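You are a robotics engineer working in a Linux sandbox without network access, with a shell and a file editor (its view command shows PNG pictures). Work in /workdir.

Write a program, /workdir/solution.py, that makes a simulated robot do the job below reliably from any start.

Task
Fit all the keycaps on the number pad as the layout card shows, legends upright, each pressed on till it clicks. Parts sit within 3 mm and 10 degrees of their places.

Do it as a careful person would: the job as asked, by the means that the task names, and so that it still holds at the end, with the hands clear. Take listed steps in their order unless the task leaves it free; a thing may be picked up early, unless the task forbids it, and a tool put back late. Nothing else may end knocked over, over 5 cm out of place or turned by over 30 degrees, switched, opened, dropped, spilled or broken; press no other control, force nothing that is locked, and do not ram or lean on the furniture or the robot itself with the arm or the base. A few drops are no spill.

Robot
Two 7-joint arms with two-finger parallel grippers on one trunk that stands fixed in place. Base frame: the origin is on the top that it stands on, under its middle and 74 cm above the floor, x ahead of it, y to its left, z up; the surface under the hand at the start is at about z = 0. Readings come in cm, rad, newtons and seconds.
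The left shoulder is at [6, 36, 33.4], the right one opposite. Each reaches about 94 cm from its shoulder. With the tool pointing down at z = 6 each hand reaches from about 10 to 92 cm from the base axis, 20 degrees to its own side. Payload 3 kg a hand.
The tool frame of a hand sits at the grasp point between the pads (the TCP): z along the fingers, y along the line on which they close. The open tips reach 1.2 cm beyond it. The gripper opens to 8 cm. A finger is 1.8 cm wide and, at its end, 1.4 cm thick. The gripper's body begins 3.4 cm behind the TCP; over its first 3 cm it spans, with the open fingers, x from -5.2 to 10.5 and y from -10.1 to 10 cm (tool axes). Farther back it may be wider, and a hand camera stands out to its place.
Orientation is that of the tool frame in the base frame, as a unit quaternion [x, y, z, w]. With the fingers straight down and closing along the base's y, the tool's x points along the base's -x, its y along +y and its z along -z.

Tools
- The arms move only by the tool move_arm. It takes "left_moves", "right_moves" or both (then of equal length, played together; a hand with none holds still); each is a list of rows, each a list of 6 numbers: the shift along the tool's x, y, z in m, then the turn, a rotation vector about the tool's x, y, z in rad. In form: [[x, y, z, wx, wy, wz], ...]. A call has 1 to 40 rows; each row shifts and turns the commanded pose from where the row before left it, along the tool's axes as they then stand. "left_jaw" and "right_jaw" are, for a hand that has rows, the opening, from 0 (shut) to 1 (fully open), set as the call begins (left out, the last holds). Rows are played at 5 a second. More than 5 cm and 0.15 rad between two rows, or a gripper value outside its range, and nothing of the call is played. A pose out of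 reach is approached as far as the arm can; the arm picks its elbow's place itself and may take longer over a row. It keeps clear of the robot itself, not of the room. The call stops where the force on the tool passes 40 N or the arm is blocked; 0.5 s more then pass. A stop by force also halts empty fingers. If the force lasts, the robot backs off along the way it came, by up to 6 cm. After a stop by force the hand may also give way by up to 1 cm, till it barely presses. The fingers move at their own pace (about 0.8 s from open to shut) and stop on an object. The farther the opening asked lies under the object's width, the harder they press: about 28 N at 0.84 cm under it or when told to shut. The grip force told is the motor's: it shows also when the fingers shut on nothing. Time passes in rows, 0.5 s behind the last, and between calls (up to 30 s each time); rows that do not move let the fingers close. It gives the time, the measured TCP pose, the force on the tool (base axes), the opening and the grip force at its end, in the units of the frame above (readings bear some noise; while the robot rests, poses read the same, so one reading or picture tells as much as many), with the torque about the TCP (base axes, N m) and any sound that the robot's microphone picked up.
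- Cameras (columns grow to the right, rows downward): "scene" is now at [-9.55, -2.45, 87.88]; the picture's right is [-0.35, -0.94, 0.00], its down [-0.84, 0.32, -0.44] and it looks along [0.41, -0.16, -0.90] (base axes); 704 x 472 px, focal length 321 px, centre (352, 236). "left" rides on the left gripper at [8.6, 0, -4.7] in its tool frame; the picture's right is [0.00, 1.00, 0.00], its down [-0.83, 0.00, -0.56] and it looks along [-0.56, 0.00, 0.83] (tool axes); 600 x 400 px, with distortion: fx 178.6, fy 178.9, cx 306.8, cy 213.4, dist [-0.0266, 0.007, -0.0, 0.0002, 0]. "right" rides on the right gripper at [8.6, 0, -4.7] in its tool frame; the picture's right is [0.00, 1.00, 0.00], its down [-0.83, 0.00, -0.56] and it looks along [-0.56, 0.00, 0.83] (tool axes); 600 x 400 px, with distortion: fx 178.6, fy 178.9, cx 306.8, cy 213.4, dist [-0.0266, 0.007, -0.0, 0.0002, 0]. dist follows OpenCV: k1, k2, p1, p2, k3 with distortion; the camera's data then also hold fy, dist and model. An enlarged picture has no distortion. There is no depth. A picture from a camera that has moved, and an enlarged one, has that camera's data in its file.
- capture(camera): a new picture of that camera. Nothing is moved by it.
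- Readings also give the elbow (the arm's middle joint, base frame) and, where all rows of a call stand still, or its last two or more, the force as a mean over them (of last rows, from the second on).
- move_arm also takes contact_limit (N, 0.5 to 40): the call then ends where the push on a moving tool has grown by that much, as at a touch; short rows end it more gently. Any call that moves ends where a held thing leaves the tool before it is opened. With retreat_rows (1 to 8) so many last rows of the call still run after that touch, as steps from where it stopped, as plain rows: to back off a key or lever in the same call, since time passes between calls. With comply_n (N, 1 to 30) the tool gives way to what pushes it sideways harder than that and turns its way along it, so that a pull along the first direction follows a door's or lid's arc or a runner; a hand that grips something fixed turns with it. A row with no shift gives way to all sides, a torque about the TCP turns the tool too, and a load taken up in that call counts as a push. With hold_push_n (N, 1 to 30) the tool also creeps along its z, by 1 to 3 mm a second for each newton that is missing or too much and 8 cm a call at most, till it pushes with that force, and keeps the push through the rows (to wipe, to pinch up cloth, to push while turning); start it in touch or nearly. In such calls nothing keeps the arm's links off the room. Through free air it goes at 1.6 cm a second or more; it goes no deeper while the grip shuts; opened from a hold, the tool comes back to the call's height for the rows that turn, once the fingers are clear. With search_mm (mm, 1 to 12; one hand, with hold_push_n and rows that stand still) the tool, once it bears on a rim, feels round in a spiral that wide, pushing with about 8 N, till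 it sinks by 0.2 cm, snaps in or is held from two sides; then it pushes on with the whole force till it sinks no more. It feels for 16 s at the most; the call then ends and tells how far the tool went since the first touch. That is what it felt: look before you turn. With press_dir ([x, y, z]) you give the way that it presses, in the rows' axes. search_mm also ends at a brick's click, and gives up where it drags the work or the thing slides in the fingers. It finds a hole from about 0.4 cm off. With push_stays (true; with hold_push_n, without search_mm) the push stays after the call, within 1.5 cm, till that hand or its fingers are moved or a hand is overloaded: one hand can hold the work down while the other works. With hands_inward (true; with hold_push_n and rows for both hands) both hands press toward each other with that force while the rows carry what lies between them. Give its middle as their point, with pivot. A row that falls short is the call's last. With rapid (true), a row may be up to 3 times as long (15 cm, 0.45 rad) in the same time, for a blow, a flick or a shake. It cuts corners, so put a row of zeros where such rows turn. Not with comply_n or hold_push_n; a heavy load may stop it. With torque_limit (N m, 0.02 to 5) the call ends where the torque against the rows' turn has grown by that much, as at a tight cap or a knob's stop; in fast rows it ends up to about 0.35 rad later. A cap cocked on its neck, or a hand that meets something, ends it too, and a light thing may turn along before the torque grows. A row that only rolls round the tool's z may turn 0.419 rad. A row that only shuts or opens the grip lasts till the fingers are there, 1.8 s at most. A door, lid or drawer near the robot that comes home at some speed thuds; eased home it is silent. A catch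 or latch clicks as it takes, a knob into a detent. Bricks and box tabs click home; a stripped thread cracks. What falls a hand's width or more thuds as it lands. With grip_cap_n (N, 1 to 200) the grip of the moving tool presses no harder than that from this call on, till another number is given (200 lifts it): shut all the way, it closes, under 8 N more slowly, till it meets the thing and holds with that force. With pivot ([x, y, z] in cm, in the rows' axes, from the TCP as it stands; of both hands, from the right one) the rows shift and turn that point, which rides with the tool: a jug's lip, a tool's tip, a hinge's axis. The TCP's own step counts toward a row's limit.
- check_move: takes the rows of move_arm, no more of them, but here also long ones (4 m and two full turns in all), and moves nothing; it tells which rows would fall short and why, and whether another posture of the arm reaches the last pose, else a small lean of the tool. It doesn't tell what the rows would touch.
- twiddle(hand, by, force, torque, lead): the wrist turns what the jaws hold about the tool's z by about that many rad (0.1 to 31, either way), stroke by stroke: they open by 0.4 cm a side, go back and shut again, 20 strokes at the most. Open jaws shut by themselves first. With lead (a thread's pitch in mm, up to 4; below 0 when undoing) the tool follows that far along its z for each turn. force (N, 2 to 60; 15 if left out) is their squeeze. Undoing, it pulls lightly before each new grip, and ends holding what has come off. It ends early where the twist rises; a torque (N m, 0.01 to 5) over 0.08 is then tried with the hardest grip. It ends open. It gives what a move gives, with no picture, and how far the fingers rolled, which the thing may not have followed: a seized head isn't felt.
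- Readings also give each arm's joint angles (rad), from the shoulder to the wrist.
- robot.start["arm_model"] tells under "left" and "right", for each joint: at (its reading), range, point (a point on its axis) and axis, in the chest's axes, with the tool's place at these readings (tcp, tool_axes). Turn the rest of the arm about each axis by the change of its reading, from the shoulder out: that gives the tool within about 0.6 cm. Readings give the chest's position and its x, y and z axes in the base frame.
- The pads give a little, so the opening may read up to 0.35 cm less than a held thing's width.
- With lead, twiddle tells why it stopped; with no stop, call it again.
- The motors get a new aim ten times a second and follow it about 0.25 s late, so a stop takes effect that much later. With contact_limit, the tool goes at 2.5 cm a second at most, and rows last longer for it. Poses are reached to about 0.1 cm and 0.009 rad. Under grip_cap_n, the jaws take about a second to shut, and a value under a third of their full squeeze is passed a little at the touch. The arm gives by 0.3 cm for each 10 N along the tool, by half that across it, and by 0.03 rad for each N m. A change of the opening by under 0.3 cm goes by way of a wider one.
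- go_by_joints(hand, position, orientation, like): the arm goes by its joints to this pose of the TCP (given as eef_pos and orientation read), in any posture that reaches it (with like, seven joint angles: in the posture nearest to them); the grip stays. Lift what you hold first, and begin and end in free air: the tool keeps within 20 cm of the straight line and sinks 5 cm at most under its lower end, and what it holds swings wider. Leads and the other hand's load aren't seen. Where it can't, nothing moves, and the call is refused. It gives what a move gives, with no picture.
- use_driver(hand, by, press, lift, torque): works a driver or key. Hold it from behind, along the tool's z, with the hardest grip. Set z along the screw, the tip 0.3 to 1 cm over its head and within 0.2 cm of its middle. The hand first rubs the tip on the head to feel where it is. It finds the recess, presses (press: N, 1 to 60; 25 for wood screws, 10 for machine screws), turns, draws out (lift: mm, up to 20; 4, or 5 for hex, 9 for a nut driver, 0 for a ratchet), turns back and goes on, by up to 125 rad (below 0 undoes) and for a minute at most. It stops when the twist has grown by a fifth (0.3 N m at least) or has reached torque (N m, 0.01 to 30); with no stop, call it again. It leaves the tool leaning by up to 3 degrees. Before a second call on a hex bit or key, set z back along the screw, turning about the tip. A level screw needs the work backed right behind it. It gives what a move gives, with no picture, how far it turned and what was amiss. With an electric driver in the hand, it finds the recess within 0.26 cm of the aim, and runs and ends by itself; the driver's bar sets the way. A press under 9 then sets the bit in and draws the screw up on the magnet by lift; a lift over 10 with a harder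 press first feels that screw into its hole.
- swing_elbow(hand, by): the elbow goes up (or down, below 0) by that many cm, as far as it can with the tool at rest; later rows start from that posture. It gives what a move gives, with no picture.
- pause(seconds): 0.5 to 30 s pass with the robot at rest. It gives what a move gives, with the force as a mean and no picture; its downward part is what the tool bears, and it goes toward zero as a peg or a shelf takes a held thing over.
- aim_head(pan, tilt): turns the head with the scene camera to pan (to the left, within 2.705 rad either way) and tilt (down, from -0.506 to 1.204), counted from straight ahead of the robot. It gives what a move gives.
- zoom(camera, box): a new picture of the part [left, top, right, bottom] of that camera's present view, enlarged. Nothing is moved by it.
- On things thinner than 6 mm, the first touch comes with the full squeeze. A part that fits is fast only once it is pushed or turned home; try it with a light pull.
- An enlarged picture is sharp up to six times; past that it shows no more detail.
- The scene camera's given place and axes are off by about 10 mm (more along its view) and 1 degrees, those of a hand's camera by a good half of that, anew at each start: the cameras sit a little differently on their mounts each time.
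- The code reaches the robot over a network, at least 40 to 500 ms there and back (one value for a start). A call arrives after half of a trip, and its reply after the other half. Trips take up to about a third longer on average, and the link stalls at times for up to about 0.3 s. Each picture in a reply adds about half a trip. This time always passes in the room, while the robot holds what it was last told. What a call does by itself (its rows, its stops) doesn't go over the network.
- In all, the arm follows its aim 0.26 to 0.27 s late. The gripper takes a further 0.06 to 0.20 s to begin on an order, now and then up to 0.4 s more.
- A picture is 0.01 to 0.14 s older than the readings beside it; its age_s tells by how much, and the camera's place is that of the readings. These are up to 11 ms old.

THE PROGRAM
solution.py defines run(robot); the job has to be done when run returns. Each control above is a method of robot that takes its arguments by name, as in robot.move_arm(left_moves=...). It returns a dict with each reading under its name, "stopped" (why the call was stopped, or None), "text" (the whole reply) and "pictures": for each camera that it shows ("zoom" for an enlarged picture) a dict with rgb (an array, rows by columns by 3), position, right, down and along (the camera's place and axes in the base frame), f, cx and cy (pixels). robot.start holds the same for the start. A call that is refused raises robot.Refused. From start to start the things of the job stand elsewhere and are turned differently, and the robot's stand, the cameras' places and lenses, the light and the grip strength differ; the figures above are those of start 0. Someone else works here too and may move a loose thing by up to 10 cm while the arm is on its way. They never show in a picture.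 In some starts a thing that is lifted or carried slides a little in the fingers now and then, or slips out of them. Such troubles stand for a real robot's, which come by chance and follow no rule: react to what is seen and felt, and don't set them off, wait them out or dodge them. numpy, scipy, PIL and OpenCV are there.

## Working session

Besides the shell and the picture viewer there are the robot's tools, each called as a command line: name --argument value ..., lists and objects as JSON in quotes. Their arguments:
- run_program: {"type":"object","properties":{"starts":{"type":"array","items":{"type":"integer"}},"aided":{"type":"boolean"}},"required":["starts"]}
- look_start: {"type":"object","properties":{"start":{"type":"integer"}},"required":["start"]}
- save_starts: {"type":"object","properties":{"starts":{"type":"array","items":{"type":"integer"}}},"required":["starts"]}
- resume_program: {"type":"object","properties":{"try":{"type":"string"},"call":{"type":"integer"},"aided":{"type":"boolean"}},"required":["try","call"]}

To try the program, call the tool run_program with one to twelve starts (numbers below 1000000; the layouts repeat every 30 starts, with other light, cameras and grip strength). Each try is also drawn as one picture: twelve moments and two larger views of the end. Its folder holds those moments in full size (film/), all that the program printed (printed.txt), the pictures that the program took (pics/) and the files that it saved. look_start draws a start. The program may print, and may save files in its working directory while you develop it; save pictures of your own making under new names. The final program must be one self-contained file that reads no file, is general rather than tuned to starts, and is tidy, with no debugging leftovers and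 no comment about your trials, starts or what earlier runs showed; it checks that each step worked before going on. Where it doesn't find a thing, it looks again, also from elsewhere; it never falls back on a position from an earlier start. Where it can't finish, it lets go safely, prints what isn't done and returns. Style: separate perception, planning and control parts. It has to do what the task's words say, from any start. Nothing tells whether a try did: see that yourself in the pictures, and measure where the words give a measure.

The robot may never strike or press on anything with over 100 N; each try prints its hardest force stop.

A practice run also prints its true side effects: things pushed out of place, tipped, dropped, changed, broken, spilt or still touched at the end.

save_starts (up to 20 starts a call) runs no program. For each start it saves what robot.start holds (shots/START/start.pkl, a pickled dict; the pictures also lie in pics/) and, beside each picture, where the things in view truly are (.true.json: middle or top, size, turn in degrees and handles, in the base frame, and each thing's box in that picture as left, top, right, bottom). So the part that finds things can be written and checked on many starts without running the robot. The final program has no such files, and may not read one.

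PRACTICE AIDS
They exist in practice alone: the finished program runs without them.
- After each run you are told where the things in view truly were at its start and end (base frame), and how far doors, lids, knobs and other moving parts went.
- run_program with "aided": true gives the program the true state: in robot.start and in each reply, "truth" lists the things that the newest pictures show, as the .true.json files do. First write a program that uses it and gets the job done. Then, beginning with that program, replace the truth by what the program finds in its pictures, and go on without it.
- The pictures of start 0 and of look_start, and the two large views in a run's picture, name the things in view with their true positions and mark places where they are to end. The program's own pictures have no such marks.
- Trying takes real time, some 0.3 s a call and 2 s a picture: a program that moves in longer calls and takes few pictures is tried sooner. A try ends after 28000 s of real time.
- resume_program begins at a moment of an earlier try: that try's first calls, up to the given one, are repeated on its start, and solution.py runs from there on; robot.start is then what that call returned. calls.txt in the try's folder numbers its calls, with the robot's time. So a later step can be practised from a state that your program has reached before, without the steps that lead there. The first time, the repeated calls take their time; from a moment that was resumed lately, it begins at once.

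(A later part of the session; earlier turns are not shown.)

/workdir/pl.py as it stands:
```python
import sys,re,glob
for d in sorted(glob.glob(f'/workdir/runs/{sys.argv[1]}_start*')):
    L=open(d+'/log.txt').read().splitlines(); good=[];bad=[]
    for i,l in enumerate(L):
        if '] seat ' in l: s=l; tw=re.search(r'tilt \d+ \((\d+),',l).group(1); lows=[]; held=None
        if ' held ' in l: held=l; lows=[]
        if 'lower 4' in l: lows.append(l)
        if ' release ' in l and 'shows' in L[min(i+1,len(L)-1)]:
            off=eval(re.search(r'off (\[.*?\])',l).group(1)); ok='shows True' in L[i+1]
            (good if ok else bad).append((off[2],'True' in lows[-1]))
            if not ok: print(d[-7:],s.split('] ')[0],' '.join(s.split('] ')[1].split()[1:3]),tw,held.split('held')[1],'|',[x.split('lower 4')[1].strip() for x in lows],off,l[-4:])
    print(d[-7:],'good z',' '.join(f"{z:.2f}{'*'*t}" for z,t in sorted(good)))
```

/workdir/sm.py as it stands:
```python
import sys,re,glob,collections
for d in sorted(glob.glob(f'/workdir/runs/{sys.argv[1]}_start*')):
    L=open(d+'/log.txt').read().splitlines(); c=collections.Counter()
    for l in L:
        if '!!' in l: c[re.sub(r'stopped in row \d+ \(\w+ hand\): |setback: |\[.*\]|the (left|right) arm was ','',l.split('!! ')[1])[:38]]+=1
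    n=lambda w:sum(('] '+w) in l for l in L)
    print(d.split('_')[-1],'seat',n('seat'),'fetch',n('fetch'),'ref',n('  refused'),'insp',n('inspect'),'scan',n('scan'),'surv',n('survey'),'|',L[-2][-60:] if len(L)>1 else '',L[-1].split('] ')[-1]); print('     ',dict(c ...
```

run_program --starts '[3001,3002,3003,3004,3005,3006,3007,3008,3009,3010,3011,3012]' --aided true

```text
start 3001: the program ran to its end; ended at 995 s after 622 calls; force stops 0; side effects: none; picture: runs/039_start3001/film.png
truly, at the start (base frame, cm): number pad middle [27.8, 3.5, 1.1], turned -90.0 degrees; num lock keycap middle [16.2, 23.0, 0.6], turned -180.0 degrees; slash keycap middle [11.3, 6.8, 0.6], turned -29.0 degrees; star keycap middle [42.4, -7.9, 0.6], turned 83.0 degrees; minus keycap middle [38.9, -0.9, 0.6], turned 103.0 degrees; seven keycap middle [32.1, -19.5, 1.0], turned 179.0 degrees; eight keycap middle [43.0, 12.8, 0.6], turned 95.0 degrees; nine keycap middle [33.4, 12.6, 1.0], turned -59.0 degrees; plus keycap middle [32.6, -9.1, 1.0], turned -85.0 degrees; four keycap middle [35.0, -30.5, 0.6], turned -173.0 degrees; five keycap middle [15.6, 12.4, 0.6], turned -148.0 degrees; six keycap middle [38.3, 6.9, 0.6], turned -85.0 degrees; one keycap middle [7.6, 13.8, 0.6], turned -14.0 degrees; two keycap middle [14.8, -3.8, 0.6], turned -56.0 degrees; three keycap middle [43.9, 26.3, 0.6], turned 169.0 degrees; enter keycap middle [35.6, 17.1, 1.0], turned 110.0 degrees
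truly, at the end (base frame, cm): number pad middle [27.8, 3.5, 1.1], turned -90.0 degrees; num lock keycap middle [31.2, 6.3, 2.8], turned -92.0 degrees; slash keycap middle [31.2, 4.4, 2.8], turned -91.0 degrees; star keycap middle [31.2, 2.5, 2.8], turned -90.0 degrees; minus keycap middle [31.2, 0.6, 2.8], turned -90.0 degrees; seven keycap middle [29.3, 6.3, 2.8], turned -90.0 degrees; eight keycap middle [29.3, 4.4, 2.8], turned -91.0 degrees; nine keycap middle [29.3, 2.5, 2.8], turned -91.0 degrees; plus keycap middle [28.3, 0.6, 2.8], turned -90.0 degrees; four keycap middle [27.4, 6.3, 2.8], turned -90.0 degrees; five keycap middle [27.4, 4.4, 2.8], turned -90.0 degrees; six keycap middle [27.4, 2.5, 2.8], turned -90.0 degrees; one keycap middle [25.5, 6.3, 2.8], turned -90.0 degrees; two keycap middle [25.5, 4.4, 2.8], turned -90.0 degrees; three keycap middle [25.5, 2.5, 2.8], turned -90.0 degrees; enter keycap middle [24.5, 0.6, 2.8], turned -90.0 degrees
0 events; [622 p89 995s] All the caps are fitted.
[622 p89 995s] real 1258

start 3002: the program ran to its end; ended at 980 s after 626 calls; force stops 0; side effects: none; picture: runs/039_start3002/film.png
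truly, at the start (base frame, cm): number pad middle [27.8, 3.5, 1.1], turned -90.0 degrees; minus keycap middle [44.2, -28.0, 0.6], turned 104.0 degrees; eight keycap middle [11.6, 15.2, 0.6], turned -35.0 degrees; plus keycap middle [29.5, -9.6, 1.0], turned -96.0 degrees; four keycap middle [41.8, -6.2, 0.6], turned 135.0 degrees; five keycap middle [24.7, 28.0, 1.0], turned 32.0 degrees; six keycap middle [18.0, 0.6, 0.6], turned 92.0 degrees; one keycap middle [44.3, 28.2, 0.6], turned 116.0 degrees; enter keycap middle [43.1, 3.6, 0.6], turned -40.0 degrees; zero keycap middle [24.5, -13.4, 1.0], turned -87.0 degrees; layout card middle [59.4, -0.4, 13.3], turned -98.0 degrees; knurled knob middle [44.2, 39.0, 1.2], turned -90.0 degrees; parts tray middle [41.8, 43.0, 0.5], turned -90.0 degrees; cap tray middle [29.0, 22.2, 0.5], turned -86.0 degrees; plug-in controller middle [44.2, 46.5, 1.0], turned -12.0 degrees; leaflet middle [63.2, 56.0, 13.3], turned -90.0 degrees
truly, at the end (base frame, cm): number pad middle [27.8, 3.5, 1.1], turned -89.0 degrees; num lock keycap middle [31.2, 6.4, 2.8], turned -93.0 degrees; slash keycap middle [31.2, 4.5, 2.8], turned -89.0 degrees; star keycap middle [31.3, 2.6, 2.8], turned -89.0 degrees; minus keycap middle [31.3, 0.7, 2.8], turned -90.0 degrees; seven keycap middle [29.3, 6.4, 2.8], turned -89.0 degrees; eight keycap middle [29.3, 4.5, 2.8], turned -89.0 degrees; nine keycap middle [29.3, 2.6, 2.8], turned -91.0 degrees; plus keycap middle [28.4, 0.7, 2.8], turned -90.0 degrees; four keycap middle [27.4, 6.4, 2.8], turned -90.0 degrees; five keycap middle [27.4, 4.5, 2.8], turned -91.0 degrees; six keycap middle [27.4, 2.6, 2.8], turned -89.0 degrees; one keycap middle [25.5, 6.4, 2.8], turned -89.0 degrees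; two keycap middle [25.5, 4.4, 2.8], turned -89.0 degrees; three keycap middle [25.5, 2.5, 2.8], turned -91.0 degrees; enter keycap middle [24.6, 0.6, 2.8], turned -89.0 degrees
truly, parts that move: stem slides from 0 (shut) to 4 (open) mm: -0 at the start, -0 to 1.8 on the way, -0 at the end
2 events; [626 p90 980s] All the caps are fitted.
[626 p90 980s] real 1261

start 3003: the program ran to its end; ended at 914 s after 575 calls; force stops 0; side effects: none; picture: runs/039_start3003/film.png
truly, at the start (base frame, cm): number pad middle [27.8, -6.5, 1.1], turned -90.0 degrees; num lock keycap middle [43.3, 16.7, 0.6], turned -31.0 degrees; minus keycap middle [36.8, -11.3, 0.6], turned -138.0 degrees; seven keycap middle [34.2, -28.4, 1.0], turned -175.0 degrees; eight keycap middle [44.5, -30.4, 0.6], turned -11.0 degrees; nine keycap middle [38.0, -6.3, 0.6], turned 137.0 degrees; plus keycap middle [42.1, -21.0, 0.6], turned -173.0 degrees; four keycap middle [31.6, -36.9, 0.6], turned -158.0 degrees; five keycap middle [14.6, 2.3, 0.6], turned 137.0 degrees; six keycap middle [42.6, -8.5, 0.6], turned -168.0 degrees; one keycap middle [24.1, 21.9, 0.6], turned -79.0 degrees; two keycap middle [39.9, -31.0, 0.6], turned -161.0 degrees; three keycap middle [34.7, 9.1, 1.0], turned -46.0 degrees; enter keycap middle [28.1, 4.2, 1.0], turned 12.0 degrees; zero keycap middle [24.3, -23.2, 1.0], turned -88.0 degrees; dot keycap middle [40.8, 0.3, 0.6], turned -129.0 degrees
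truly, at the end (base frame, cm): number pad middle [27.8, -6.5, 1.1], turned -90.0 degrees; num lock keycap middle [31.2, -3.7, 2.8], turned -91.0 degrees; slash keycap middle [31.2, -5.6, 2.8], turned -89.0 degrees; star keycap middle [31.2, -7.5, 2.8], turned -92.0 degrees; minus keycap middle [31.2, -9.4, 2.8], turned -92.0 degrees; seven keycap middle [29.3, -3.7, 2.8], turned -90.0 degrees; eight keycap middle [29.3, -5.6, 2.8], turned -90.0 degrees; nine keycap middle [29.3, -7.5, 2.8], turned -89.0 degrees; plus keycap middle [28.4, -9.4, 2.8], turned -92.0 degrees; four keycap middle [27.4, -3.7, 2.8], turned -89.0 degrees; five keycap middle [27.4, -5.6, 2.8], turned -90.0 degrees; six keycap middle [27.4, -7.5, 2.8], turned -90.0 degrees; one keycap middle [25.5, -3.7, 2.8], turned -92.0 degrees; two keycap middle [25.5, -5.6, 2.8], turned -90.0 degrees; three keycap middle [25.5, -7.5, 2.8], turned -89.0 degrees; enter keycap middle [24.6, -9.4, 2.8], turned -92.0 degrees
truly, parts that move: stem slides from 0 (shut) to 4 (open) mm: -0 at the start, -0 to -0 on the way, -0 at the end
1 events; [575 p90 914s] All the caps are fitted.
[575 p90 914s] real 1240

start 3004: the program ran to its end; ended at 1301 s after 833 calls; force stops 0; side effects: none; picture: runs/039_start3004/film.png
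truly, at the start (base frame, cm): number pad middle [27.8, 3.5, 1.1], turned -90.0 degrees; slash keycap middle [16.7, 8.7, 0.6], turned -61.0 degrees; star keycap middle [8.6, -4.6, 0.6], turned -140.0 degrees; minus keycap middle [15.0, -25.3, 0.6], turned 14.0 degrees; seven keycap middle [34.6, -18.4, 1.0], turned -173.0 degrees; eight keycap middle [13.4, -13.8, 0.6], turned 106.0 degrees; nine keycap middle [30.5, 31.4, 0.6], turned -56.0 degrees; plus keycap middle [40.6, -14.0, 0.6], turned 32.0 degrees; four keycap middle [30.8, -9.6, 1.0], turned -76.0 degrees; five keycap middle [9.3, 14.9, 0.6], turned -48.0 degrees; six keycap middle [35.7, 37.5, 0.6], turned -7.0 degrees; one keycap middle [25.7, 17.9, 1.0], turned -46.0 degrees; two keycap middle [15.9, 4.1, 0.6], turned 131.0 degrees; three keycap middle [10.2, 22.1, 0.6], turned -55.0 degrees; enter keycap middle [40.8, 27.9, 0.6], turned 135.0 degrees; zero keycap middle [24.5, -13.4, 1.0], turned -87.0 degrees
truly, at the end (base frame, cm): number pad middle [27.6, 3.6, 1.1], turned -91.0 degrees; num lock keycap middle [31.1, 6.4, 2.8], turned -90.0 degrees; slash keycap middle [31.0, 4.5, 2.8], turned -92.0 degrees; star keycap middle [31.0, 2.6, 2.8], turned -92.0 degrees; minus keycap middle [31.0, 0.7, 2.8], turned -91.0 degrees; seven keycap middle [29.2, 6.4, 2.8], turned -92.0 degrees; eight keycap middle [29.1, 4.5, 2.8], turned -91.0 degrees; nine keycap middle [29.1, 2.6, 2.8], turned -91.0 degrees; plus keycap middle [28.1, 0.8, 2.8], turned -92.0 degrees; four keycap middle [27.3, 6.5, 2.8], turned -93.0 degrees; five keycap middle [27.2, 4.6, 2.8], turned -91.0 degrees; six keycap middle [27.2, 2.7, 2.8], turned -90.0 degrees; one keycap middle [25.4, 6.5, 2.8], turned -91.0 degrees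; two keycap middle [25.3, 4.6, 2.8], turned -91.0 degrees; three keycap middle [25.3, 2.7, 2.8], turned -90.0 degrees; enter keycap middle [24.3, 0.9, 2.8], turned -91.0 degrees
7 events; [833 p114 1301s] Not done: the caps in row 1, column 1
[833 p114 1301s] real 1624

start 3005: the program ran to its end; ended at 1101 s after 638 calls; force stops 0; side effects: none; picture: runs/039_start3005/film.png
truly, at the start (base frame, cm): number pad middle [37.0, 6.6, 1.1], turned 87.0 degrees; num lock keycap middle [43.2, 28.0, 0.6], turned -14.0 degrees; slash keycap middle [29.9, 14.9, 0.6], turned -125.0 degrees; star keycap middle [25.5, -25.7, 0.6], turned -77.0 degrees; minus keycap middle [36.2, -4.8, 1.0], turned -100.0 degrees; seven keycap middle [34.6, -13.4, 1.0], turned -173.0 degrees; eight keycap middle [14.4, -19.6, 0.6], turned 68.0 degrees; nine keycap middle [16.1, 15.0, 0.6], turned -178.0 degrees; plus keycap middle [24.7, -1.7, 1.0], turned -2.0 degrees; four keycap middle [17.2, -15.4, 0.6], turned -32.0 degrees; five keycap middle [25.2, 12.2, 0.6], turned -31.0 degrees; six keycap middle [13.3, 26.0, 0.6], turned -35.0 degrees; one keycap middle [30.2, 26.3, 1.0], turned -126.0 degrees; two keycap middle [21.4, 6.0, 0.6], turned 171.0 degrees; three keycap middle [9.2, 14.2, 0.6], turned 31.0 degrees; enter keycap middle [29.4, 21.8, 1.0], turned -62.0 degrees
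truly, at the end (base frame, cm): number pad middle [37.0, 6.5, 1.1], turned 86.0 degrees; num lock keycap middle [33.4, 3.9, 2.8], turned 84.0 degrees; slash keycap middle [33.6, 5.8, 2.8], turned 85.0 degrees; star keycap middle [33.7, 7.7, 2.8], turned 86.0 degrees; minus keycap middle [33.8, 9.6, 2.8], turned 85.0 degrees; seven keycap middle [35.3, 3.8, 2.8], turned 85.0 degrees; eight keycap middle [35.5, 5.7, 2.8], turned 86.0 degrees; nine keycap middle [35.6, 7.6, 2.8], turned 85.0 degrees; plus keycap middle [36.6, 9.4, 2.8], turned 86.0 degrees; four keycap middle [37.2, 3.7, 2.8], turned 87.0 degrees; five keycap middle [37.4, 5.6, 2.8], turned 85.0 degrees; six keycap middle [37.5, 7.5, 2.8], turned 85.0 degrees; one keycap middle [39.1, 3.5, 2.8], turned 86.0 degrees; two keycap middle [39.3, 5.4, 2.8], turned 87.0 degrees; three keycap middle [39.4, 7.3, 2.8], turned 87.0 degrees; enter keycap middle [40.4, 9.2, 2.8], turned 83.0 degrees
2 events; [638 p96 1100s] All the caps are fitted.
[638 p96 1100s] real 1369

start 3006: the program ran to its end; ended at 902 s after 607 calls; force stops 0; side effects: none; picture: runs/039_start3006/film.png
truly, at the start (base frame, cm): number pad middle [27.8, 13.5, 1.1], turned -90.0 degrees; num lock keycap middle [42.9, 12.7, 0.6], turned -111.0 degrees; slash keycap middle [10.4, 14.9, 0.6], turned 10.0 degrees; star keycap middle [37.5, 9.8, 0.6], turned -115.0 degrees; minus keycap middle [7.4, 8.2, 0.6], turned 91.0 degrees; seven keycap middle [34.6, -8.4, 1.0], turned -173.0 degrees; eight keycap middle [11.6, 0.9, 0.6], turned -155.0 degrees; nine keycap middle [38.5, 14.3, 0.6], turned -25.0 degrees; plus keycap middle [36.3, -15.5, 0.6], turned -98.0 degrees; four keycap middle [28.7,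 -10.6, 1.0], turned -25.0 degrees; five keycap middle [33.9, 36.9, 1.0], turned -73.0 degrees; six keycap middle [30.3, 42.5, 0.6], turned -149.0 degrees; one keycap middle [43.0, 22.2, 0.6], turned -146.0 degrees; two keycap middle [16.7, 4.2, 0.6], turned 163.0 degrees; three keycap middle [27.4, 30.7, 1.0], turned -178.0 degrees; enter keycap middle [29.8, 23.8, 1.0], turned -135.0 degrees
truly, at the end (base frame, cm): number pad middle [27.9, 13.6, 1.1], turned -91.0 degrees; num lock keycap middle [31.3, 16.4, 2.8], turned -90.0 degrees; slash keycap middle [31.3, 14.5, 2.8], turned -89.0 degrees; star keycap middle [31.3, 12.6, 2.8], turned -91.0 degrees; minus keycap middle [31.2, 10.7, 2.8], turned -92.0 degrees; seven keycap middle [29.4, 16.4, 2.8], turned -91.0 degrees; eight keycap middle [29.4, 14.5, 2.8], turned -91.0 degrees; nine keycap middle [29.4, 12.6, 2.8], turned -91.0 degrees; plus keycap middle [28.4, 10.7, 2.8], turned -92.0 degrees; four keycap middle [27.5, 16.4, 2.8], turned -94.0 degrees; five keycap middle [27.5, 14.5, 2.8], turned -91.0 degrees; six keycap middle [27.5, 12.6, 2.8], turned -91.0 degrees; one keycap middle [25.6, 16.5, 2.8], turned -89.0 degrees; two keycap middle [25.6, 14.5, 2.8], turned -90.0 degrees; three keycap middle [25.6, 12.6, 2.8], turned -94.0 degrees; enter keycap middle [24.6, 10.7, 2.8], turned -91.0 degrees
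1 events; [607 p92 902s] All the caps are fitted.
[607 p92 902s] real 1189

start 3007: the program ran to its end; ended at 945 s after 594 calls; force stops 0; side effects: none; picture: runs/039_start3007/film.png
truly, at the start (base frame, cm): number pad middle [23.0, 2.9, 1.1], turned -95.0 degrees; num lock keycap middle [6.1, 11.6, 0.6], turned 6.0 degrees; slash keycap middle [35.7, 3.9, 0.6], turned -154.0 degrees; star keycap middle [25.7, -26.5, 0.6], turned -153.0 degrees; minus keycap middle [33.6, -0.4, 0.6], turned 158.0 degrees; seven keycap middle [34.6, -18.4, 1.0], turned -173.0 degrees; eight keycap middle [31.2, -6.8, 1.0], turned -141.0 degrees; nine keycap middle [36.5, 25.8, 1.0], turned 97.0 degrees; plus keycap middle [41.5, -17.6, 0.6], turned -177.0 degrees; four keycap middle [7.1, -9.0, 0.6], turned 9.0 degrees; five keycap middle [40.1, -0.5, 0.6], turned 80.0 degrees; one keycap middle [41.5, 22.9, 0.6], turned 83.0 degrees; two keycap middle [22.7, -32.1, 0.6], turned 161.0 degrees; three keycap middle [10.6, 3.2, 0.6], turned 159.0 degrees; enter keycap middle [44.7, 9.7, 0.6], turned 165.0 degrees; zero keycap middle [24.5, -13.4, 1.0], turned -87.0 degrees
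truly, at the end (base frame, cm): number pad middle [23.0, 2.9, 1.1], turned -95.0 degrees; num lock keycap middle [26.7, 5.4, 2.8], turned -96.0 degrees; slash keycap middle [26.5, 3.5, 2.8], turned -95.0 degrees; star keycap middle [26.4, 1.6, 2.8], turned -94.0 degrees; minus keycap middle [26.2, -0.3, 2.8], turned -95.0 degrees; seven keycap middle [24.8, 5.6, 2.8], turned -95.0 degrees; eight keycap middle [24.6, 3.7, 2.8], turned -95.0 degrees; nine keycap middle [24.5, 1.8, 2.8], turned -95.0 degrees; plus keycap middle [23.3, 0.0, 2.8], turned -97.0 degrees; four keycap middle [22.9, 5.8, 2.8], turned -96.0 degrees; five keycap middle [22.7, 3.9, 2.8], turned -96.0 degrees; six keycap middle [22.6, 2.0, 2.8], turned -96.0 degrees; one keycap middle [21.0, 5.9, 2.8], turned -95.0 degrees; two keycap middle [20.8, 4.0, 2.8], turned -96.0 degrees; three keycap middle [20.7, 2.1, 2.8], turned -94.0 degrees; enter keycap middle [19.5, 0.3, 2.8], turned -96.0 degrees
0 events; [594 p91 945s] All the caps are fitted.
[594 p91 945s] real 1219

start 3008: the program ran to its end; ended at 950 s after 592 calls; force stops 0; side effects: none; picture: runs/039_start3008/film.png
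truly, at the start (base frame, cm): number pad middle [27.8, -1.5, 1.1], turned -90.0 degrees; num lock keycap middle [40.9, 2.0, 0.6], turned -27.0 degrees; slash keycap middle [12.6, -4.6, 0.6], turned -62.0 degrees; star keycap middle [17.6, -6.4, 0.6], turned -60.0 degrees; minus keycap middle [15.5, -13.6, 1.0], turned 10.0 degrees; seven keycap middle [25.2, -25.1, 1.0], turned -166.0 degrees; nine keycap middle [13.7, 0.9, 0.6], turned -34.0 degrees; plus keycap middle [23.7, -17.6, 1.0], turned -45.0 degrees; four keycap middle [19.5, -21.3, 1.0], turned -109.0 degrees; two keycap middle [35.9, -10.1, 0.6], turned 172.0 degrees; enter keycap middle [52.4, 19.0, 0.6], turned 145.0 degrees; zero keycap middle [14.6, -21.4, 1.0], turned -79.0 degrees; dot keycap middle [42.2, -11.0, 0.6], turned -116.0 degrees; layout card middle [56.9, -7.8, 13.3], turned -89.0 degrees; cap tray middle [29.8, 15.5, 0.5], turned -90.0 degrees; knurled knob middle [44.2, 34.0, 1.2], turned -90.0 degrees
truly, at the end (base frame, cm): number pad middle [27.8, -1.4, 1.1], turned -90.0 degrees; num lock keycap middle [31.2, 1.4, 2.8], turned -90.0 degrees; slash keycap middle [31.2, -0.5, 2.8], turned -91.0 degrees; star keycap middle [31.2, -2.4, 2.8], turned -89.0 degrees; minus keycap middle [31.2, -4.3, 2.8], turned -90.0 degrees; seven keycap middle [29.3, 1.4, 2.8], turned -89.0 degrees; eight keycap middle [29.3, -0.5, 2.8], turned -91.0 degrees; nine keycap middle [29.3, -2.4, 2.8], turned -90.0 degrees; plus keycap middle [28.4, -4.3, 2.8], turned -87.0 degrees; four keycap middle [27.4, 1.4, 2.8], turned -90.0 degrees; five keycap middle [27.4, -0.5, 2.8], turned -89.0 degrees; six keycap middle [27.4, -2.4, 2.8], turned -90.0 degrees; one keycap middle [25.5, 1.4, 2.8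], turned -92.0 degrees; two keycap middle [25.5, -0.5, 2.8], turned -90.0 degrees; three keycap middle [25.5, -2.4, 2.8], turned -89.0 degrees; enter keycap middle [24.5, -4.3, 2.8], turned -90.0 degrees
0 events; [592 p90 950s] All the caps are fitted.
[592 p90 950s] real 1228

start 3009: the program ran to its end; ended at 979 s after 600 calls; force stops 0; side effects: none; picture: runs/039_start3009/film.png
truly, at the start (base frame, cm): number pad middle [27.8, 3.5, 1.1], turned -90.0 degrees; num lock keycap middle [37.2, 25.0, 1.0], turned 177.0 degrees; slash keycap middle [19.5, -1.4, 0.6], turned -85.0 degrees; star keycap middle [12.1, -25.5, 0.6], turned 123.0 degrees; minus keycap middle [12.7, -2.0, 0.6], turned -138.0 degrees; seven keycap middle [34.6, -18.4, 1.0], turned -173.0 degrees; eight keycap middle [36.5, -14.1, 1.0], turned -136.0 degrees; nine keycap middle [42.6, 11.5, 0.6], turned 56.0 degrees; plus keycap middle [7.4, -7.3, 0.6], turned -138.0 degrees; four keycap middle [16.2, -11.6, 0.6], turned -63.0 degrees; five keycap middle [37.8, 9.2, 0.6], turned 66.0 degrees; six keycap middle [23.2, 19.8, 1.0], turned 39.0 degrees; one keycap middle [28.9, 31.8, 0.6], turned 166.0 degrees; two keycap middle [44.2, -16.3, 0.6], turned 12.0 degrees; three keycap middle [3.8, 24.8, 0.6], turned 99.0 degrees; enter keycap middle [17.0, 5.1, 0.6], turned 167.0 degrees
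truly, at the end (base frame, cm): number pad middle [27.8, 3.5, 1.1], turned -90.0 degrees; num lock keycap middle [31.2, 6.4, 2.8], turned -90.0 degrees; slash keycap middle [31.2, 4.5, 2.8], turned -90.0 degrees; star keycap middle [31.2, 2.6, 2.8], turned -90.0 degrees; minus keycap middle [31.2, 0.7, 2.8], turned -87.0 degrees; seven keycap middle [29.3, 6.4, 2.8], turned -93.0 degrees; eight keycap middle [29.3, 4.5, 2.8], turned -90.0 degrees; nine keycap middle [29.3, 2.6, 2.8], turned -90.0 degrees; plus keycap middle [28.3, 0.7, 2.8], turned -90.0 degrees; four keycap middle [27.4, 6.4, 2.8], turned -95.0 degrees; five keycap middle [27.4, 4.5, 2.8], turned -91.0 degrees; six keycap middle [27.4, 2.6, 2.8], turned -90.0 degrees; one keycap middle [25.5, 6.4, 2.8], turned -90.0 degrees; two keycap middle [25.5, 4.5, 2.8], turned -92.0 degrees; three keycap middle [25.5, 2.6, 2.8], turned -88.0 degrees; enter keycap middle [24.5, 0.7, 2.8], turned -91.0 degrees
0 events; [600 p95 979s] All the caps are fitted.
[600 p95 979s] real 1262

start 3010: the program ran to its end; ended at 895 s after 582 calls; force stops 0; side effects: none; picture: runs/039_start3010/film.png
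truly, at the start (base frame, cm): number pad middle [27.8, 3.5, 1.1], turned -90.0 degrees; num lock keycap middle [45.6, -15.6, 0.6], turned -43.0 degrees; slash keycap middle [35.7, 23.4, 1.0], turned 41.0 degrees; star keycap middle [28.6, -18.0, 1.0], turned 97.0 degrees; minus keycap middle [15.4, 6.4, 0.6], turned 145.0 degrees; seven keycap middle [34.6, -18.4, 1.0], turned -173.0 degrees; eight keycap middle [7.3, -7.4, 0.6], turned 13.0 degrees; nine keycap middle [13.9, 16.0, 0.6], turned -144.0 degrees; plus keycap middle [42.8, 5.8, 0.6], turned 71.0 degrees; four keycap middle [31.5, -26.9, 0.6], turned 177.0 degrees; five keycap middle [42.6, -7.9, 0.6], turned -149.0 degrees; six keycap middle [33.7, 27.4, 1.0], turned 147.0 degrees; one keycap middle [14.4, -8.6, 0.6], turned 54.0 degrees; two keycap middle [28.7, -6.3, 1.0], turned 123.0 degrees; three keycap middle [43.6, 29.5, 0.6], turned -2.0 degrees; enter keycap middle [42.6, 12.3, 0.6], turned -7.0 degrees
truly, at the end (base frame, cm): number pad middle [27.8, 3.5, 1.1], turned -90.0 degrees; num lock keycap middle [31.2, 6.4, 2.8], turned -91.0 degrees; slash keycap middle [31.2, 4.5, 2.8], turned -92.0 degrees; star keycap middle [31.2, 2.6, 2.8], turned -90.0 degrees; minus keycap middle [31.2, 0.7, 2.8], turned -91.0 degrees; seven keycap middle [29.3, 6.4, 2.8], turned -91.0 degrees; eight keycap middle [29.3, 4.5, 2.8], turned -90.0 degrees; nine keycap middle [29.3, 2.6, 2.8], turned -90.0 degrees; plus keycap middle [28.4, 0.7, 2.8], turned -90.0 degrees; four keycap middle [27.4, 6.4, 2.8], turned -91.0 degrees; five keycap middle [27.4, 4.5, 2.8], turned -91.0 degrees; six keycap middle [27.4, 2.6, 2.8], turned -92.0 degrees; one keycap middle [25.5, 6.4, 2.8], turned -90.0 degrees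; two keycap middle [25.5, 4.5, 2.8], turned -90.0 degrees; three keycap middle [25.5, 2.6, 2.8], turned -93.0 degrees; enter keycap middle [24.6, 0.7, 2.8], turned -90.0 degrees
1 events; [582 p88 895s] All the caps are fitted.
[582 p88 895s] real 1184

start 3011: the program ran to its end; ended at 1358 s after 854 calls; force stops 0; side effects: none; picture: runs/039_start3011/film.png
truly, at the start (base frame, cm): number pad middle [27.8, 8.5, 1.1], turned -90.0 degrees; num lock keycap middle [40.6, 31.2, 0.6], turned -3.0 degrees; slash keycap middle [14.2, 14.2, 0.6], turned 76.0 degrees; star keycap middle [42.3, -4.3, 0.6], turned -6.0 degrees; minus keycap middle [26.5, -24.3, 0.6], turned 106.0 degrees; seven keycap middle [34.6, -13.4, 1.0], turned -173.0 degrees; eight keycap middle [12.4, 7.1, 0.6], turned -39.0 degrees; nine keycap middle [47.2, 31.1, 0.6], turned 14.0 degrees; plus keycap middle [41.3, 3.8, 0.6], turned -58.0 degrees; four keycap middle [30.1, -14.1, 1.0], turned 20.0 degrees; five keycap middle [32.1, 19.8, 1.0], turned 24.0 degrees; six keycap middle [21.1, 35.6, 0.6], turned 12.0 degrees; one keycap middle [16.8, 7.2, 0.6], turned -19.0 degrees; two keycap middle [36.4, 11.7, 0.6], turned 68.0 degrees; three keycap middle [21.5, 41.2, 0.6], turned 155.0 degrees; enter keycap middle [26.7, 31.7, 1.0], turned -48.0 degrees
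truly, at the end (base frame, cm): number pad middle [27.8, 8.5, 1.1], turned -90.0 degrees; num lock keycap middle [31.2, 11.4, 2.8], turned -90.0 degrees; slash keycap middle [31.2, 9.5, 2.8], turned -92.0 degrees; star keycap middle [31.2, 7.6, 2.8], turned -87.0 degrees; minus keycap middle [31.2, 5.7, 2.8], turned -90.0 degrees; seven keycap middle [29.3, 11.4, 2.8], turned -90.0 degrees; eight keycap middle [29.3, 9.5, 2.8], turned -89.0 degrees; nine keycap middle [29.3, 7.6, 2.8], turned -88.0 degrees; plus keycap middle [28.3, 5.6, 2.8], turned -90.0 degrees; four keycap middle [27.4, 11.4, 2.8], turned -90.0 degrees; five keycap middle [27.4, 9.5, 2.8], turned -90.0 degrees; six keycap middle [27.4, 7.5, 2.8], turned -90.0 degrees; one keycap middle [25.5, 11.3, 2.8], turned -90.0 degrees; two keycap middle [25.5, 9.4, 2.8], turned -90.0 degrees; three keycap middle [25.5, 7.5, 2.8], turned -86.0 degrees; enter keycap middle [24.5, 5.6, 2.8], turned -86.0 degrees
0 events; [854 p156 1358s] All the caps are fitted.
[854 p156 1358s] real 1719

start 3012: the program ran to its end; ended at 2012 s after 1274 calls; force stops 0; side effects: none; picture: runs/039_start3012/film.png
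truly, at the start (base frame, cm): number pad middle [27.8, -6.5, 1.1], turned -90.0 degrees; num lock keycap middle [36.8, -9.7, 0.6], turned -60.0 degrees; slash keycap middle [42.3, 15.2, 0.6], turned -7.0 degrees; star keycap middle [35.7, -36.7, 0.6], turned 76.0 degrees; minus keycap middle [16.8, -0.6, 0.6], turned 95.0 degrees; seven keycap middle [34.6, -28.4, 1.0], turned -173.0 degrees; nine keycap middle [44.7, -1.8, 0.6], turned 83.0 degrees; plus keycap middle [42.1, -10.4, 0.6], turned 169.0 degrees; four keycap middle [25.1, -38.5, 0.6], turned -121.0 degrees; five keycap middle [9.7, 11.9, 0.6], turned 102.0 degrees; one keycap middle [43.0, 7.8, 0.6], turned -104.0 degrees; two keycap middle [40.0, -3.7, 0.6], turned -33.0 degrees; enter keycap middle [13.5, 22.4, 0.6], turned -94.0 degrees; zero keycap middle [24.5, -23.4, 1.0], turned -87.0 degrees; dot keycap middle [41.6, 19.4, 0.6], turned -92.0 degrees; layout card middle [59.3, -7.6, 13.3], turned -86.0 degrees
truly, at the end (base frame, cm): number pad middle [27.7, -6.4, 1.1], turned -94.0 degrees; num lock keycap middle [31.3, -3.8, 2.8], turned -96.0 degrees; slash keycap middle [31.2, -5.7, 2.8], turned -94.0 degrees; star keycap middle [31.1, -7.6, 2.8], turned -93.0 degrees; minus keycap middle [31.0, -9.5, 2.8], turned -94.0 degrees; seven keycap middle [29.4, -3.7, 2.8], turned -97.0 degrees; eight keycap middle [29.3, -5.6, 2.8], turned -95.0 degrees; nine keycap middle [29.2, -7.5, 2.8], turned -90.0 degrees; plus keycap middle [28.1, -9.3, 2.8], turned -94.0 degrees; four keycap middle [27.5, -3.5, 2.8], turned -93.0 degrees; five keycap middle [27.4, -5.4, 2.8], turned -94.0 degrees; six keycap middle [27.3, -7.3, 2.8], turned -93.0 degrees; one keycap middle [25.6, -3.4, 2.8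], turned -94.0 degrees; two keycap middle [25.5, -5.3, 2.8], turned -96.0 degrees; three keycap middle [25.4, -7.2, 2.8], turned -93.0 degrees; enter keycap middle [24.3, -9.1, 2.8], turned -94.0 degrees
truly, parts that move: stem slides from 0 (shut) to 4 (open) mm: -0 at the start, -0 to 1 on the way, -0 at the end
19 events; [1274 p252 2012s] All the caps are fitted.
[1274 p252 2012s] real 2491
```

```bash
cd /workdir; python3 sm.py 039; python3 pl.py 039 | grep -v "good z" | cut -c1-260
```

```text
start3001 seat 17 fetch 2 ref 0 insp 6 scan 0 surv 1 | [622 p89 995s] All the caps are fitted. real 1258
      {}
start3002 seat 19 fetch 1 ref 1 insp 2 scan 0 surv 1 | [626 p90 980s] All the caps are fitted. real 1261
      {'the right arm fell short': 1, 'the cap does not lie right on its stem': 1}
start3003 seat 18 fetch 2 ref 0 insp 5 scan 1 surv 1 | [575 p90 914s] All the caps are fitted. real 1240
      {'the cap is not where it was seen': 1}
start3004 seat 22 fetch 7 ref 4 insp 14 scan 1 surv 1 | [833 p114 1301s] Not done: the caps in row 1, column 1 real 1624
      {'the cap does not lie right on its stem': 2, 'STOP the arm was blocked (arm near the': 3, 'the arm was blocked (arm near the robo': 2}
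start3005 seat 19 fetch 4 ref 1 insp 8 scan 2 surv 1 | [638 p96 1100s] All the caps are fitted. real 1369
      {'the cap is not where it was seen': 2}
start3006 seat 18 fetch 2 ref 0 insp 7 scan 1 surv 1 | [607 p92 902s] All the caps are fitted. real 1189
      {'the cap is not where it was seen': 1}
start3007 seat 17 fetch 3 ref 0 insp 6 scan 1 surv 1 | [594 p91 945s] All the caps are fitted. real 1219
      {}
start3008 seat 17 fetch 3 ref 0 insp 6 scan 0 surv 1 | [592 p90 950s] All the caps are fitted. real 1228
      {}
start3009 seat 17 fetch 4 ref 0 insp 10 scan 0 surv 1 | [600 p95 979s] All the caps are fitted. real 1262
      {}
start3010 seat 18 fetch 1 ref 0 insp 4 scan 1 surv 1 | [582 p88 895s] All the caps are fitted. real 1184
      {'the cap is not where it was seen': 1}
start3011 seat 19 fetch 7 ref 2 insp 14 scan 0 surv 4 | [854 p156 1358s] All the caps are fitted. real 1719
      {}
start3012 seat 17 fetch 122 ref 101 insp 30 scan 9 surv 5 | [1274 p252 2012s] All the caps are fitted. real 2491
      {'the cap does not lie right on its stem': 1, 'the fingers did not close on the cap a': 7, 'STOP the held thing left the tool; the': 2, 'the held thing left the tool; the comm': 2, 'the left arm fell short': 2, 'the cap is not where it was seen': 5}
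art3002 [306 p54 473s right num 270  [-0.95, -0.0, 1.91] opening 1.39 | ['False pinch 3.18 F [0.2, -2.1, 0.8]'] [-0.02, 0.02, 0.19] 1.39
art3004 [301 p50 426s right num 90  [-0.85, -0.0, 1.99] opening 1.38 | ['False pinch 3.27 F [0.6, 0.8, 1.3]'] [-0.0, -0.04, 0.23] 1.38
art3012 [242 p64 358s right minus 90  [-0.87, -0.0, 1.92] opening 1.41 | ['False pinch 3.16 F [-0.7, -0.9, 0.3]'] [0.02, 0.01, 0.18] 1.41
```

```bash
cd /workdir && cat > sh.sh <<'E'
grep -vE "refused|calibrated|track|enter (l|r)|lower|still missing \[\]|sight|shows True" runs/$1/log.txt | sed 's/np.float64//g' | cut -c1-190 | awk -v a=$2 -v b=$3 '{n=substr($1,2)+0} n>=a && n<=b' | awk '/fetch/{last=$0; n++; next} {if(last){print last, "("n")"; last=""; n=0}; print}'
E
sh sh.sh 039_start3012 230 1300 | grep -v "release\|held \[" | cut -c1-175 | head -150
```

```text
[242 p64 358s] seat right minus [16.8, -0.6, 0.8] 94 tilt 0 (90, 15, 1.4, 0.17, [-0.7, 0.0], 0, '')
[259 p67 389s]   shows False 0.68 [0.03, -0.0, 0.0] ('err', [-0.0, 0.01, -0.03], 0.9, 'tilt', 0)
[259 p67 389s] !! setback: the cap does not lie right on its stem
[261 p67 394s] inspect [31.2, -9.4, 3.0] ['six', 'minus']
[276 p72 407s]   stray six 5 20360 0.646 ([25.28, -7.51, 3.27], 'tilt', 31, ('err', [18.08, -5.11, 2.67], -12.4, 'tilt', 0))
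[276 p72 407s]   stray minus 5 20360 0.428 ([31.25, -9.36, 2.89], 'tilt', 1, ('err', [0.05, 0.04, -0.11], 89.4, 'tilt', 0))
[276 p72 407s]   stray six 5 20262 0.634 ([25.29, -7.48, 3.3], 'tilt', 34, ('err', [18.09, -5.08, 2.7], -98.0, 'tilt', 0))
[276 p72 407s]   still missing ['six']
[276 p72 407s] finish right minus [31.2, -9.4, 2.9] -2 tilt 1 [30.64, -9.39, 7.43, -0.14, 15.0]
[286 p73 439s] seat right seven [34.8, -28.5, 0.8] -173 tilt 0 (180, 15, 1.4, 0.17, [-0.7, 0.0], 0, '')
[312 p76 479s] seat right two [39.9, -3.7, 0.8] -34 tilt 0 (180, 15, 1.4, 0.17, [-0.7, 0.0], 0, '')
[343 p79 523s] seat right star [35.6, -36.6, 0.8] 75 tilt 0 (270, 15, 1.4, 0.17, [-0.7, 0.0], 0, '')
[369 p82 567s] seat right eight [30.2, -23.9, 0.8] 93 tilt 0 (270, 15, 1.4, 0.17, [-0.7, 0.0], 0, '')
[404 p85 636s] seat left zero [24.6, -23.5, 0.8] -88 tilt 0 (0, 15, 1.4, 0.17, [-0.7, 0.0], 0, '')
[428 p88 675s] seat left slash [42.2, 15.1, 0.8] -8 tilt 0 (0, 15, 1.4, 0.17, [-0.7, 0.0], 0, '')
[455 p91 717s] seat left plus [42.0, -10.3, 0.8] 168 tilt 0 (0, 15, 3.3, 0.17, [-0.7, 0.0], 0, '')
[477 p94 756s] inspect [25.0, -38.5, 0.8] ['six', 'four']
[480 p95 760s]   still missing ['six']
[480 p95 760s] fetch left four [25.1, -38.5, 0.6] -121 tilt 0 (345, -14, 2.15, -0.1, [0.71, 0.0], 0, '') (1)
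[498 p96 800s] inspect [15.9, -0.1, 0.6] ['six', 'four']
[501 p97 803s]   still missing ['six']
[501 p97 803s] seat left four [15.8, -0.1, 0.6] -149 tilt 0 (0, 15, 1.4, 0.17, [-0.7, 0.0], 0, '')
[526 p100 843s] inspect [44.6, -1.8, 0.8] ['six', 'nine']
[529 p101 845s]   still missing ['six']
[529 p101 845s] fetch left nine [44.7, -1.7, 0.6] 83 tilt 0 (90, 40, 1.8, -0.1, [-0.75, 0.0], 0, '') (1)
[548 p102 883s] inspect [16.2, -4.0, 0.6] ['six', 'nine']
[551 p103 886s]   still missing ['six']
[551 p103 886s] seat left nine [16.1, -4.0, 0.6] 120 tilt 0 (90, 15, 1.4, 0.17, [-0.7, 0.0], 0, '')
[577 p106 928s] inspect [43.0, 7.7, 0.8] ['six', 'one']
[580 p107 933s]   still missing ['six']
[580 p107 933s] fetch left one [43.1, 7.8, 0.6] -104 tilt 0 (90, -14, 1.8, -0.1, [0.71, 0.0], 0, '') (1)
[599 p108 972s] inspect [16.0, -0.1, 0.5] ['six', 'one']
[602 p109 975s]   still missing ['six']
[602 p109 975s] seat left one [16.0, -0.1, 0.6] -120 tilt 0 (0, 15, 1.4, 0.17, [-0.7, 0.0], 0, '')
[623 p112 1010s] inspect [13.5, 22.5, 0.8] ['six', 'enter']
[626 p113 1012s]   still missing ['six']
[626 p113 1012s] fetch left enter [13.6, 22.4, 0.6] -94 tilt 0 (0, 51, 3.7, -0.2, [-0.9, 0.0], 0, '') (1)
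[644 p114 1051s] inspect [16.1, -4.0, 0.6] ['six', 'enter']
[647 p115 1054s]   still missing ['six']
[647 p115 1054s] seat left enter [16.0, -4.0, 0.6] -120 tilt 0 (270, 15, 1.4, 0.17, [-0.7, 0.0], 0, '')
[695 p131 1112s] survey Pad(x=25.999999999999993, y=-5.7999999999995, yaw=-90) 0 trays 2 boards 3 tents [[[49.4, -28.6], [47.1, 11.9]], [[52.9, 24.5], [52.8, 65.2]]] areas [[9
[702 p132 1132s]   pad Pad(x=27.425747151217227, y=-6.476560931619883, yaw=-90.01803115504417) 17
[702 p132 1132s] inspect [27.4, -6.5, 2.3] ['six']
[717 p137 1144s]   stray six 5 18988 0.548 ([25.75, -5.68, 3.29], 'tilt', 167, ('err', [18.55, -3.28, 2.69], -101.3, 'tilt', 0))
[717 p137 1144s] fetch left six [25.8, -5.7, 3.3] 93 tilt 167 (90, -28, 1.97, -0.1, [0.72, 0.0], 0, '') (1)
[724 p137 1176s] !! setback: the fingers did not close on the cap as planned
[727 p137 1186s] inspect [25.8, -5.7, 3.2] ['six']
[742 p142 1198s]   stray six 5 18928 0.538 ([25.68, -4.94, 3.8], 'tilt', 175, ('err', [18.48, -2.54, 3.2], 74.9, 'tilt', 0))
[742 p142 1198s] fetch left six [25.7, -4.9, 3.8] -91 tilt 175 (90, -28, 2.0, -0.1, [0.72, 0.0], 0, '') (1)
[749 p142 1228s] !! setback: the fingers did not close on the cap as planned
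[752 p142 1236s] inspect [25.7, -4.9, 3.7] ['six']
[767 p147 1247s]   stray six 5 18914 0.563 ([25.21, -5.41, 3.83], 'tilt', 177, ('err', [18.01, -3.01, 3.23], -105.9, 'tilt', 0))
[767 p147 1247s] fetch left six [25.2, -5.4, 3.8] 88 tilt 177 (90, -28, 2.0, -0.1, [0.72, 0.0], 0, '') (1)
[778 p147 1282s] !! setback: the fingers did not close on the cap as planned
[781 p147 1290s] inspect [25.2, -5.4, 3.7] ['six']
[796 p152 1302s]   stray six 5 18914 0.568 ([25.36, -5.11, 3.45], 'tilt', 8, ('err', [18.16, -2.71, 2.85], -15.0, 'tilt', 0))
[796 p152 1302s] fetch left six [25.4, -5.1, 3.5] 179 tilt 8 (90, -14, 2.01, -0.1, [0.71, 0.0], 0, '') (1)
[805 p152 1332s] !! setback: the fingers did not close on the cap as planned
[808 p152 1338s] inspect [25.4, -5.1, 3.4] ['six']
[823 p157 1350s]   stray six 5 18944 0.5 ([27.16, -5.1, 3.27], 'tilt', 171, ('err', [19.96, -2.7, 2.67], -103.5, 'tilt', 0))
[823 p157 1350s] fetch left six [27.2, -5.1, 3.3] 90 tilt 171 (270, -28, 1.99, -0.1, [0.72, 0.0], 0, '') (1)
[831 p157 1377s] !! setback: the fingers did not close on the cap as planned
[852 p170 1395s] survey Pad(x=25.999999999999993, y=-5.399999999999494, yaw=-96) 0 trays 2 boards 3 tents [[[49.4, -28.6], [47.1, 11.9]], [[52.9, 24.5], [52.8, 64.9]]] areas [
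[859 p171 1414s]   pad Pad(x=27.360586938672547, y=-6.122957992322377, yaw=-92.0938741519683) 17
[859 p171 1414s] inspect [27.4, -6.1, 2.3] ['six']
[874 p176 1426s]   stray six 5 18942 0.542 ([25.53, -5.09, 3.26], 'tilt', 147, ('err', [18.33, -2.69, 2.66], 78.3, 'tilt', 0))
[874 p176 1426s] fetch left six [25.5, -5.1, 3.3] -88 tilt 147 (0, -28, 2.21, -0.1, [0.72, 0.0], 0, '') (1)
[880 p176 1451s] !! STOP stopped in row 3 (left hand): the held thing left the tool; the commanded pose is now the 
[880 p176 1451s] !! setback: the left arm was stopped in row 3 (left hand): the held thing left the tool; the commanded pose is n
[884 p176 1462s] scan [25.6, -5.3, 0.0] ['six']
[887 p177 1464s]   spots [[7.8, -2.8, 0.7], [27.4, -6.1, 2.3]]
[887 p177 1464s] inspect [7.8, -2.8, 0.7] ['six']
[891 p178 1467s] fetch left six [7.1, -2.3, 0.6] -166 tilt 0 (105, 32, 2.15, -0.2, [-0.9, -2.48], 0, 'push') (2)
[897 p179 1483s] !! setback: the left arm fell short
[936 p179 1489s] fetch left six [7.2, -2.3, 0.6] -166 tilt 0 (120, 41, 2.38, -0.2, [-0.9, -2.36], 0, 'push') (37)
[939 p180 1511s] !! setback: the cap is not where it was seen
[942 p180 1517s] scan [7.2, -2.3, 0.0] ['six']
[945 p181 1520s]   spots [[7.4, -2.6, 0.7]]
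[945 p181 1520s] inspect [7.4, -2.6, 0.7] ['six']
[953 p182 1522s] fetch left six [7.1, -2.3, 0.6] -166 tilt 0 (120, 45, 2.38, -0.2, [-0.9, -2.36], 0, 'push') (6)
[956 p183 1536s] !! setback: the cap is not where it was seen
[959 p183 1542s] scan [7.1, -2.3, 0.0] ['six']
[962 p184 1544s]   spots [[7.5, -2.6, 0.7]]
[962 p184 1544s] inspect [7.5, -2.6, 0.7] ['six']
[972 p185 1546s] fetch left six [7.2, -2.3, 0.6] -166 tilt 0 (120, 49, 2.38, -0.2, [-0.9, -2.36], 0, 'push') (8)
[975 p186 1561s] !! setback: the cap is not where it was seen
[996 p199 1577s] survey Pad(x=25.999999999999993, y=-5.399999999999494, yaw=-96) 0 trays 2 boards 3 tents [[[49.4, -28.6], [47.1, 11.9]], [[52.4, 24.9], [52.8, 65.2]]] areas [
[1003 p200 1596s]   pad Pad(x=27.34590590257042, y=-6.135772246104565, yaw=-92.05437260111546) 17
[1003 p200 1596s] inspect [27.3, -6.1, 2.3] ['six']
[1018 p205 1609s]   stray six 5 18934 0.559 ([25.52, -5.27, 3.38], 'tilt', 156, ('err', [18.32, -2.87, 2.78], 163.1, 'tilt', 0))
[1018 p205 1609s] fetch left six [25.5, -5.3, 3.4] -3 tilt 156 (0, -28, 2.07, -0.1, [0.72, 0.0], 0, '') (1)
[1025 p205 1639s] !! setback: the fingers did not close on the cap as planned
[1028 p205 1647s] inspect [25.5, -5.3, 3.3] ['six']
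[1043 p210 1659s]   stray six 5 18940 0.544 ([29.06, -5.18, 3.29], 'tilt', 36, ('err', [21.86, -2.78, 2.69], -107.7, 'tilt', 0))
[1043 p210 1659s] fetch left six [29.1, -5.2, 3.3] 86 tilt 36 (90, -14, 2.01, -0.1, [0.71, 0.0], 0, '') (1)
[1052 p210 1692s] !! setback: the fingers did not close on the cap as planned
[1055 p210 1700s] inspect [29.1, -5.2, 3.2] ['six']
[1070 p215 1711s]   stray six 5 18934 0.528 ([25.28, -5.19, 3.35], 'tilt', 36, ('err', [18.08, -2.79, 2.75], -18.7, 'tilt', 0))
[1089 p228 1739s] survey Pad(x=25.999999999999993, y=-5.599999999999497, yaw=-96) 0 trays 2 boards 3 tents [[[49.4, -28.6], [47.1, 11.9]], [[52.4, 24.9], [52.8, 65.2]]] areas 
[1096 p229 1760s]   pad Pad(x=27.332218031698247, y=-6.3605785732133935, yaw=-93.64108733603192) 17
[1096 p229 1760s] inspect [27.3, -6.4, 2.3] ['six']
[1111 p234 1772s]   stray six 5 18944 0.528 ([25.53, -5.31, 3.27], 'tilt', 1, ('err', [18.33, -2.91, 2.67], 72.3, 'tilt', 0))
[1111 p234 1772s] fetch left six [25.5, -5.3, 3.3] -94 tilt 1 (270, -14, 2.0, -0.1, [0.71, 0.0], 0, '') (1)
[1118 p234 1802s] !! STOP stopped in row 1 (left hand): the held thing left the tool; the commanded pose is now the 
[1118 p234 1802s] !! setback: the left arm was stopped in row 1 (left hand): the held thing left the tool; the commanded pose is n
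[1123 p234 1814s] scan [25.5, -5.3, 0.0] ['six']
[1126 p235 1817s]   spots [[7.7, -2.7, 0.7], [27.3, -6.4, 2.3]]
[1126 p235 1817s] inspect [7.7, -2.7, 0.7] ['six']
[1130 p236 1820s] fetch left six [7.2, -2.3, 0.6] -166 tilt 0 (105, 32, 2.15, -0.2, [-0.9, -2.48], 0, 'push') (2)
[1136 p237 1835s] !! setback: the left arm fell short
[1182 p237 1841s] fetch left six [7.2, -2.3, 0.6] -166 tilt 0 (120, 45, 2.38, -0.2, [-0.9, -2.36], 0, 'push') (44)
[1185 p238 1865s] !! setback: the cap is not where it was seen
[1188 p238 1871s] scan [7.2, -2.3, 0.0] ['six']
[1191 p239 1874s]   spots [[7.5, -2.7, 0.7]]
[1191 p239 1874s] inspect [7.5, -2.7, 0.7] ['six']
[1201 p240 1876s] fetch left six [7.2, -2.3, 0.6] -166 tilt 0 (120, 49, 2.38, -0.2, [-0.9, -2.36], 0, 'push') (8)
[1204 p241 1890s] !! setback: the cap is not where it was seen
[1207 p241 1896s] scan [7.2, -2.3, 0.0] ['six']
[1210 p242 1899s]   spots [[7.5, -2.6, 0.7]]
[1210 p242 1899s] inspect [7.5, -2.6, 0.7] ['six']
[1225 p247 1912s]   stray six 5 1536 0.519 ([7.14, -2.3, 0.54], 'tilt', 3, ('err', [-0.06, 0.1, -0.06], -179.7, 'tilt', 0))
[1226 p247 1912s] fetch left six [7.1, -2.3, 0.5] 14 tilt 3 (165, -28, 2.35, -0.1, [0.72, 0.0], 0, '') (2)
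[1242 p247 1965s] inspect [17.1, -2.1, 0.6] ['six']
[1245 p248 1968s] seat left six [17.1, -1.9, 0.6] -144 tilt 0 (0, 15, 1.4, 0.17, [-0.7, 0.0], 0, '')
[1273 p252 2009s]   pad Pad(x=27.321656983657242, y=-6.305302819452351, yaw=-93.75536581102126) 17
[1274 p252 2012s] All the caps are fitted.
[1274 p252 2012s] real 2491
```

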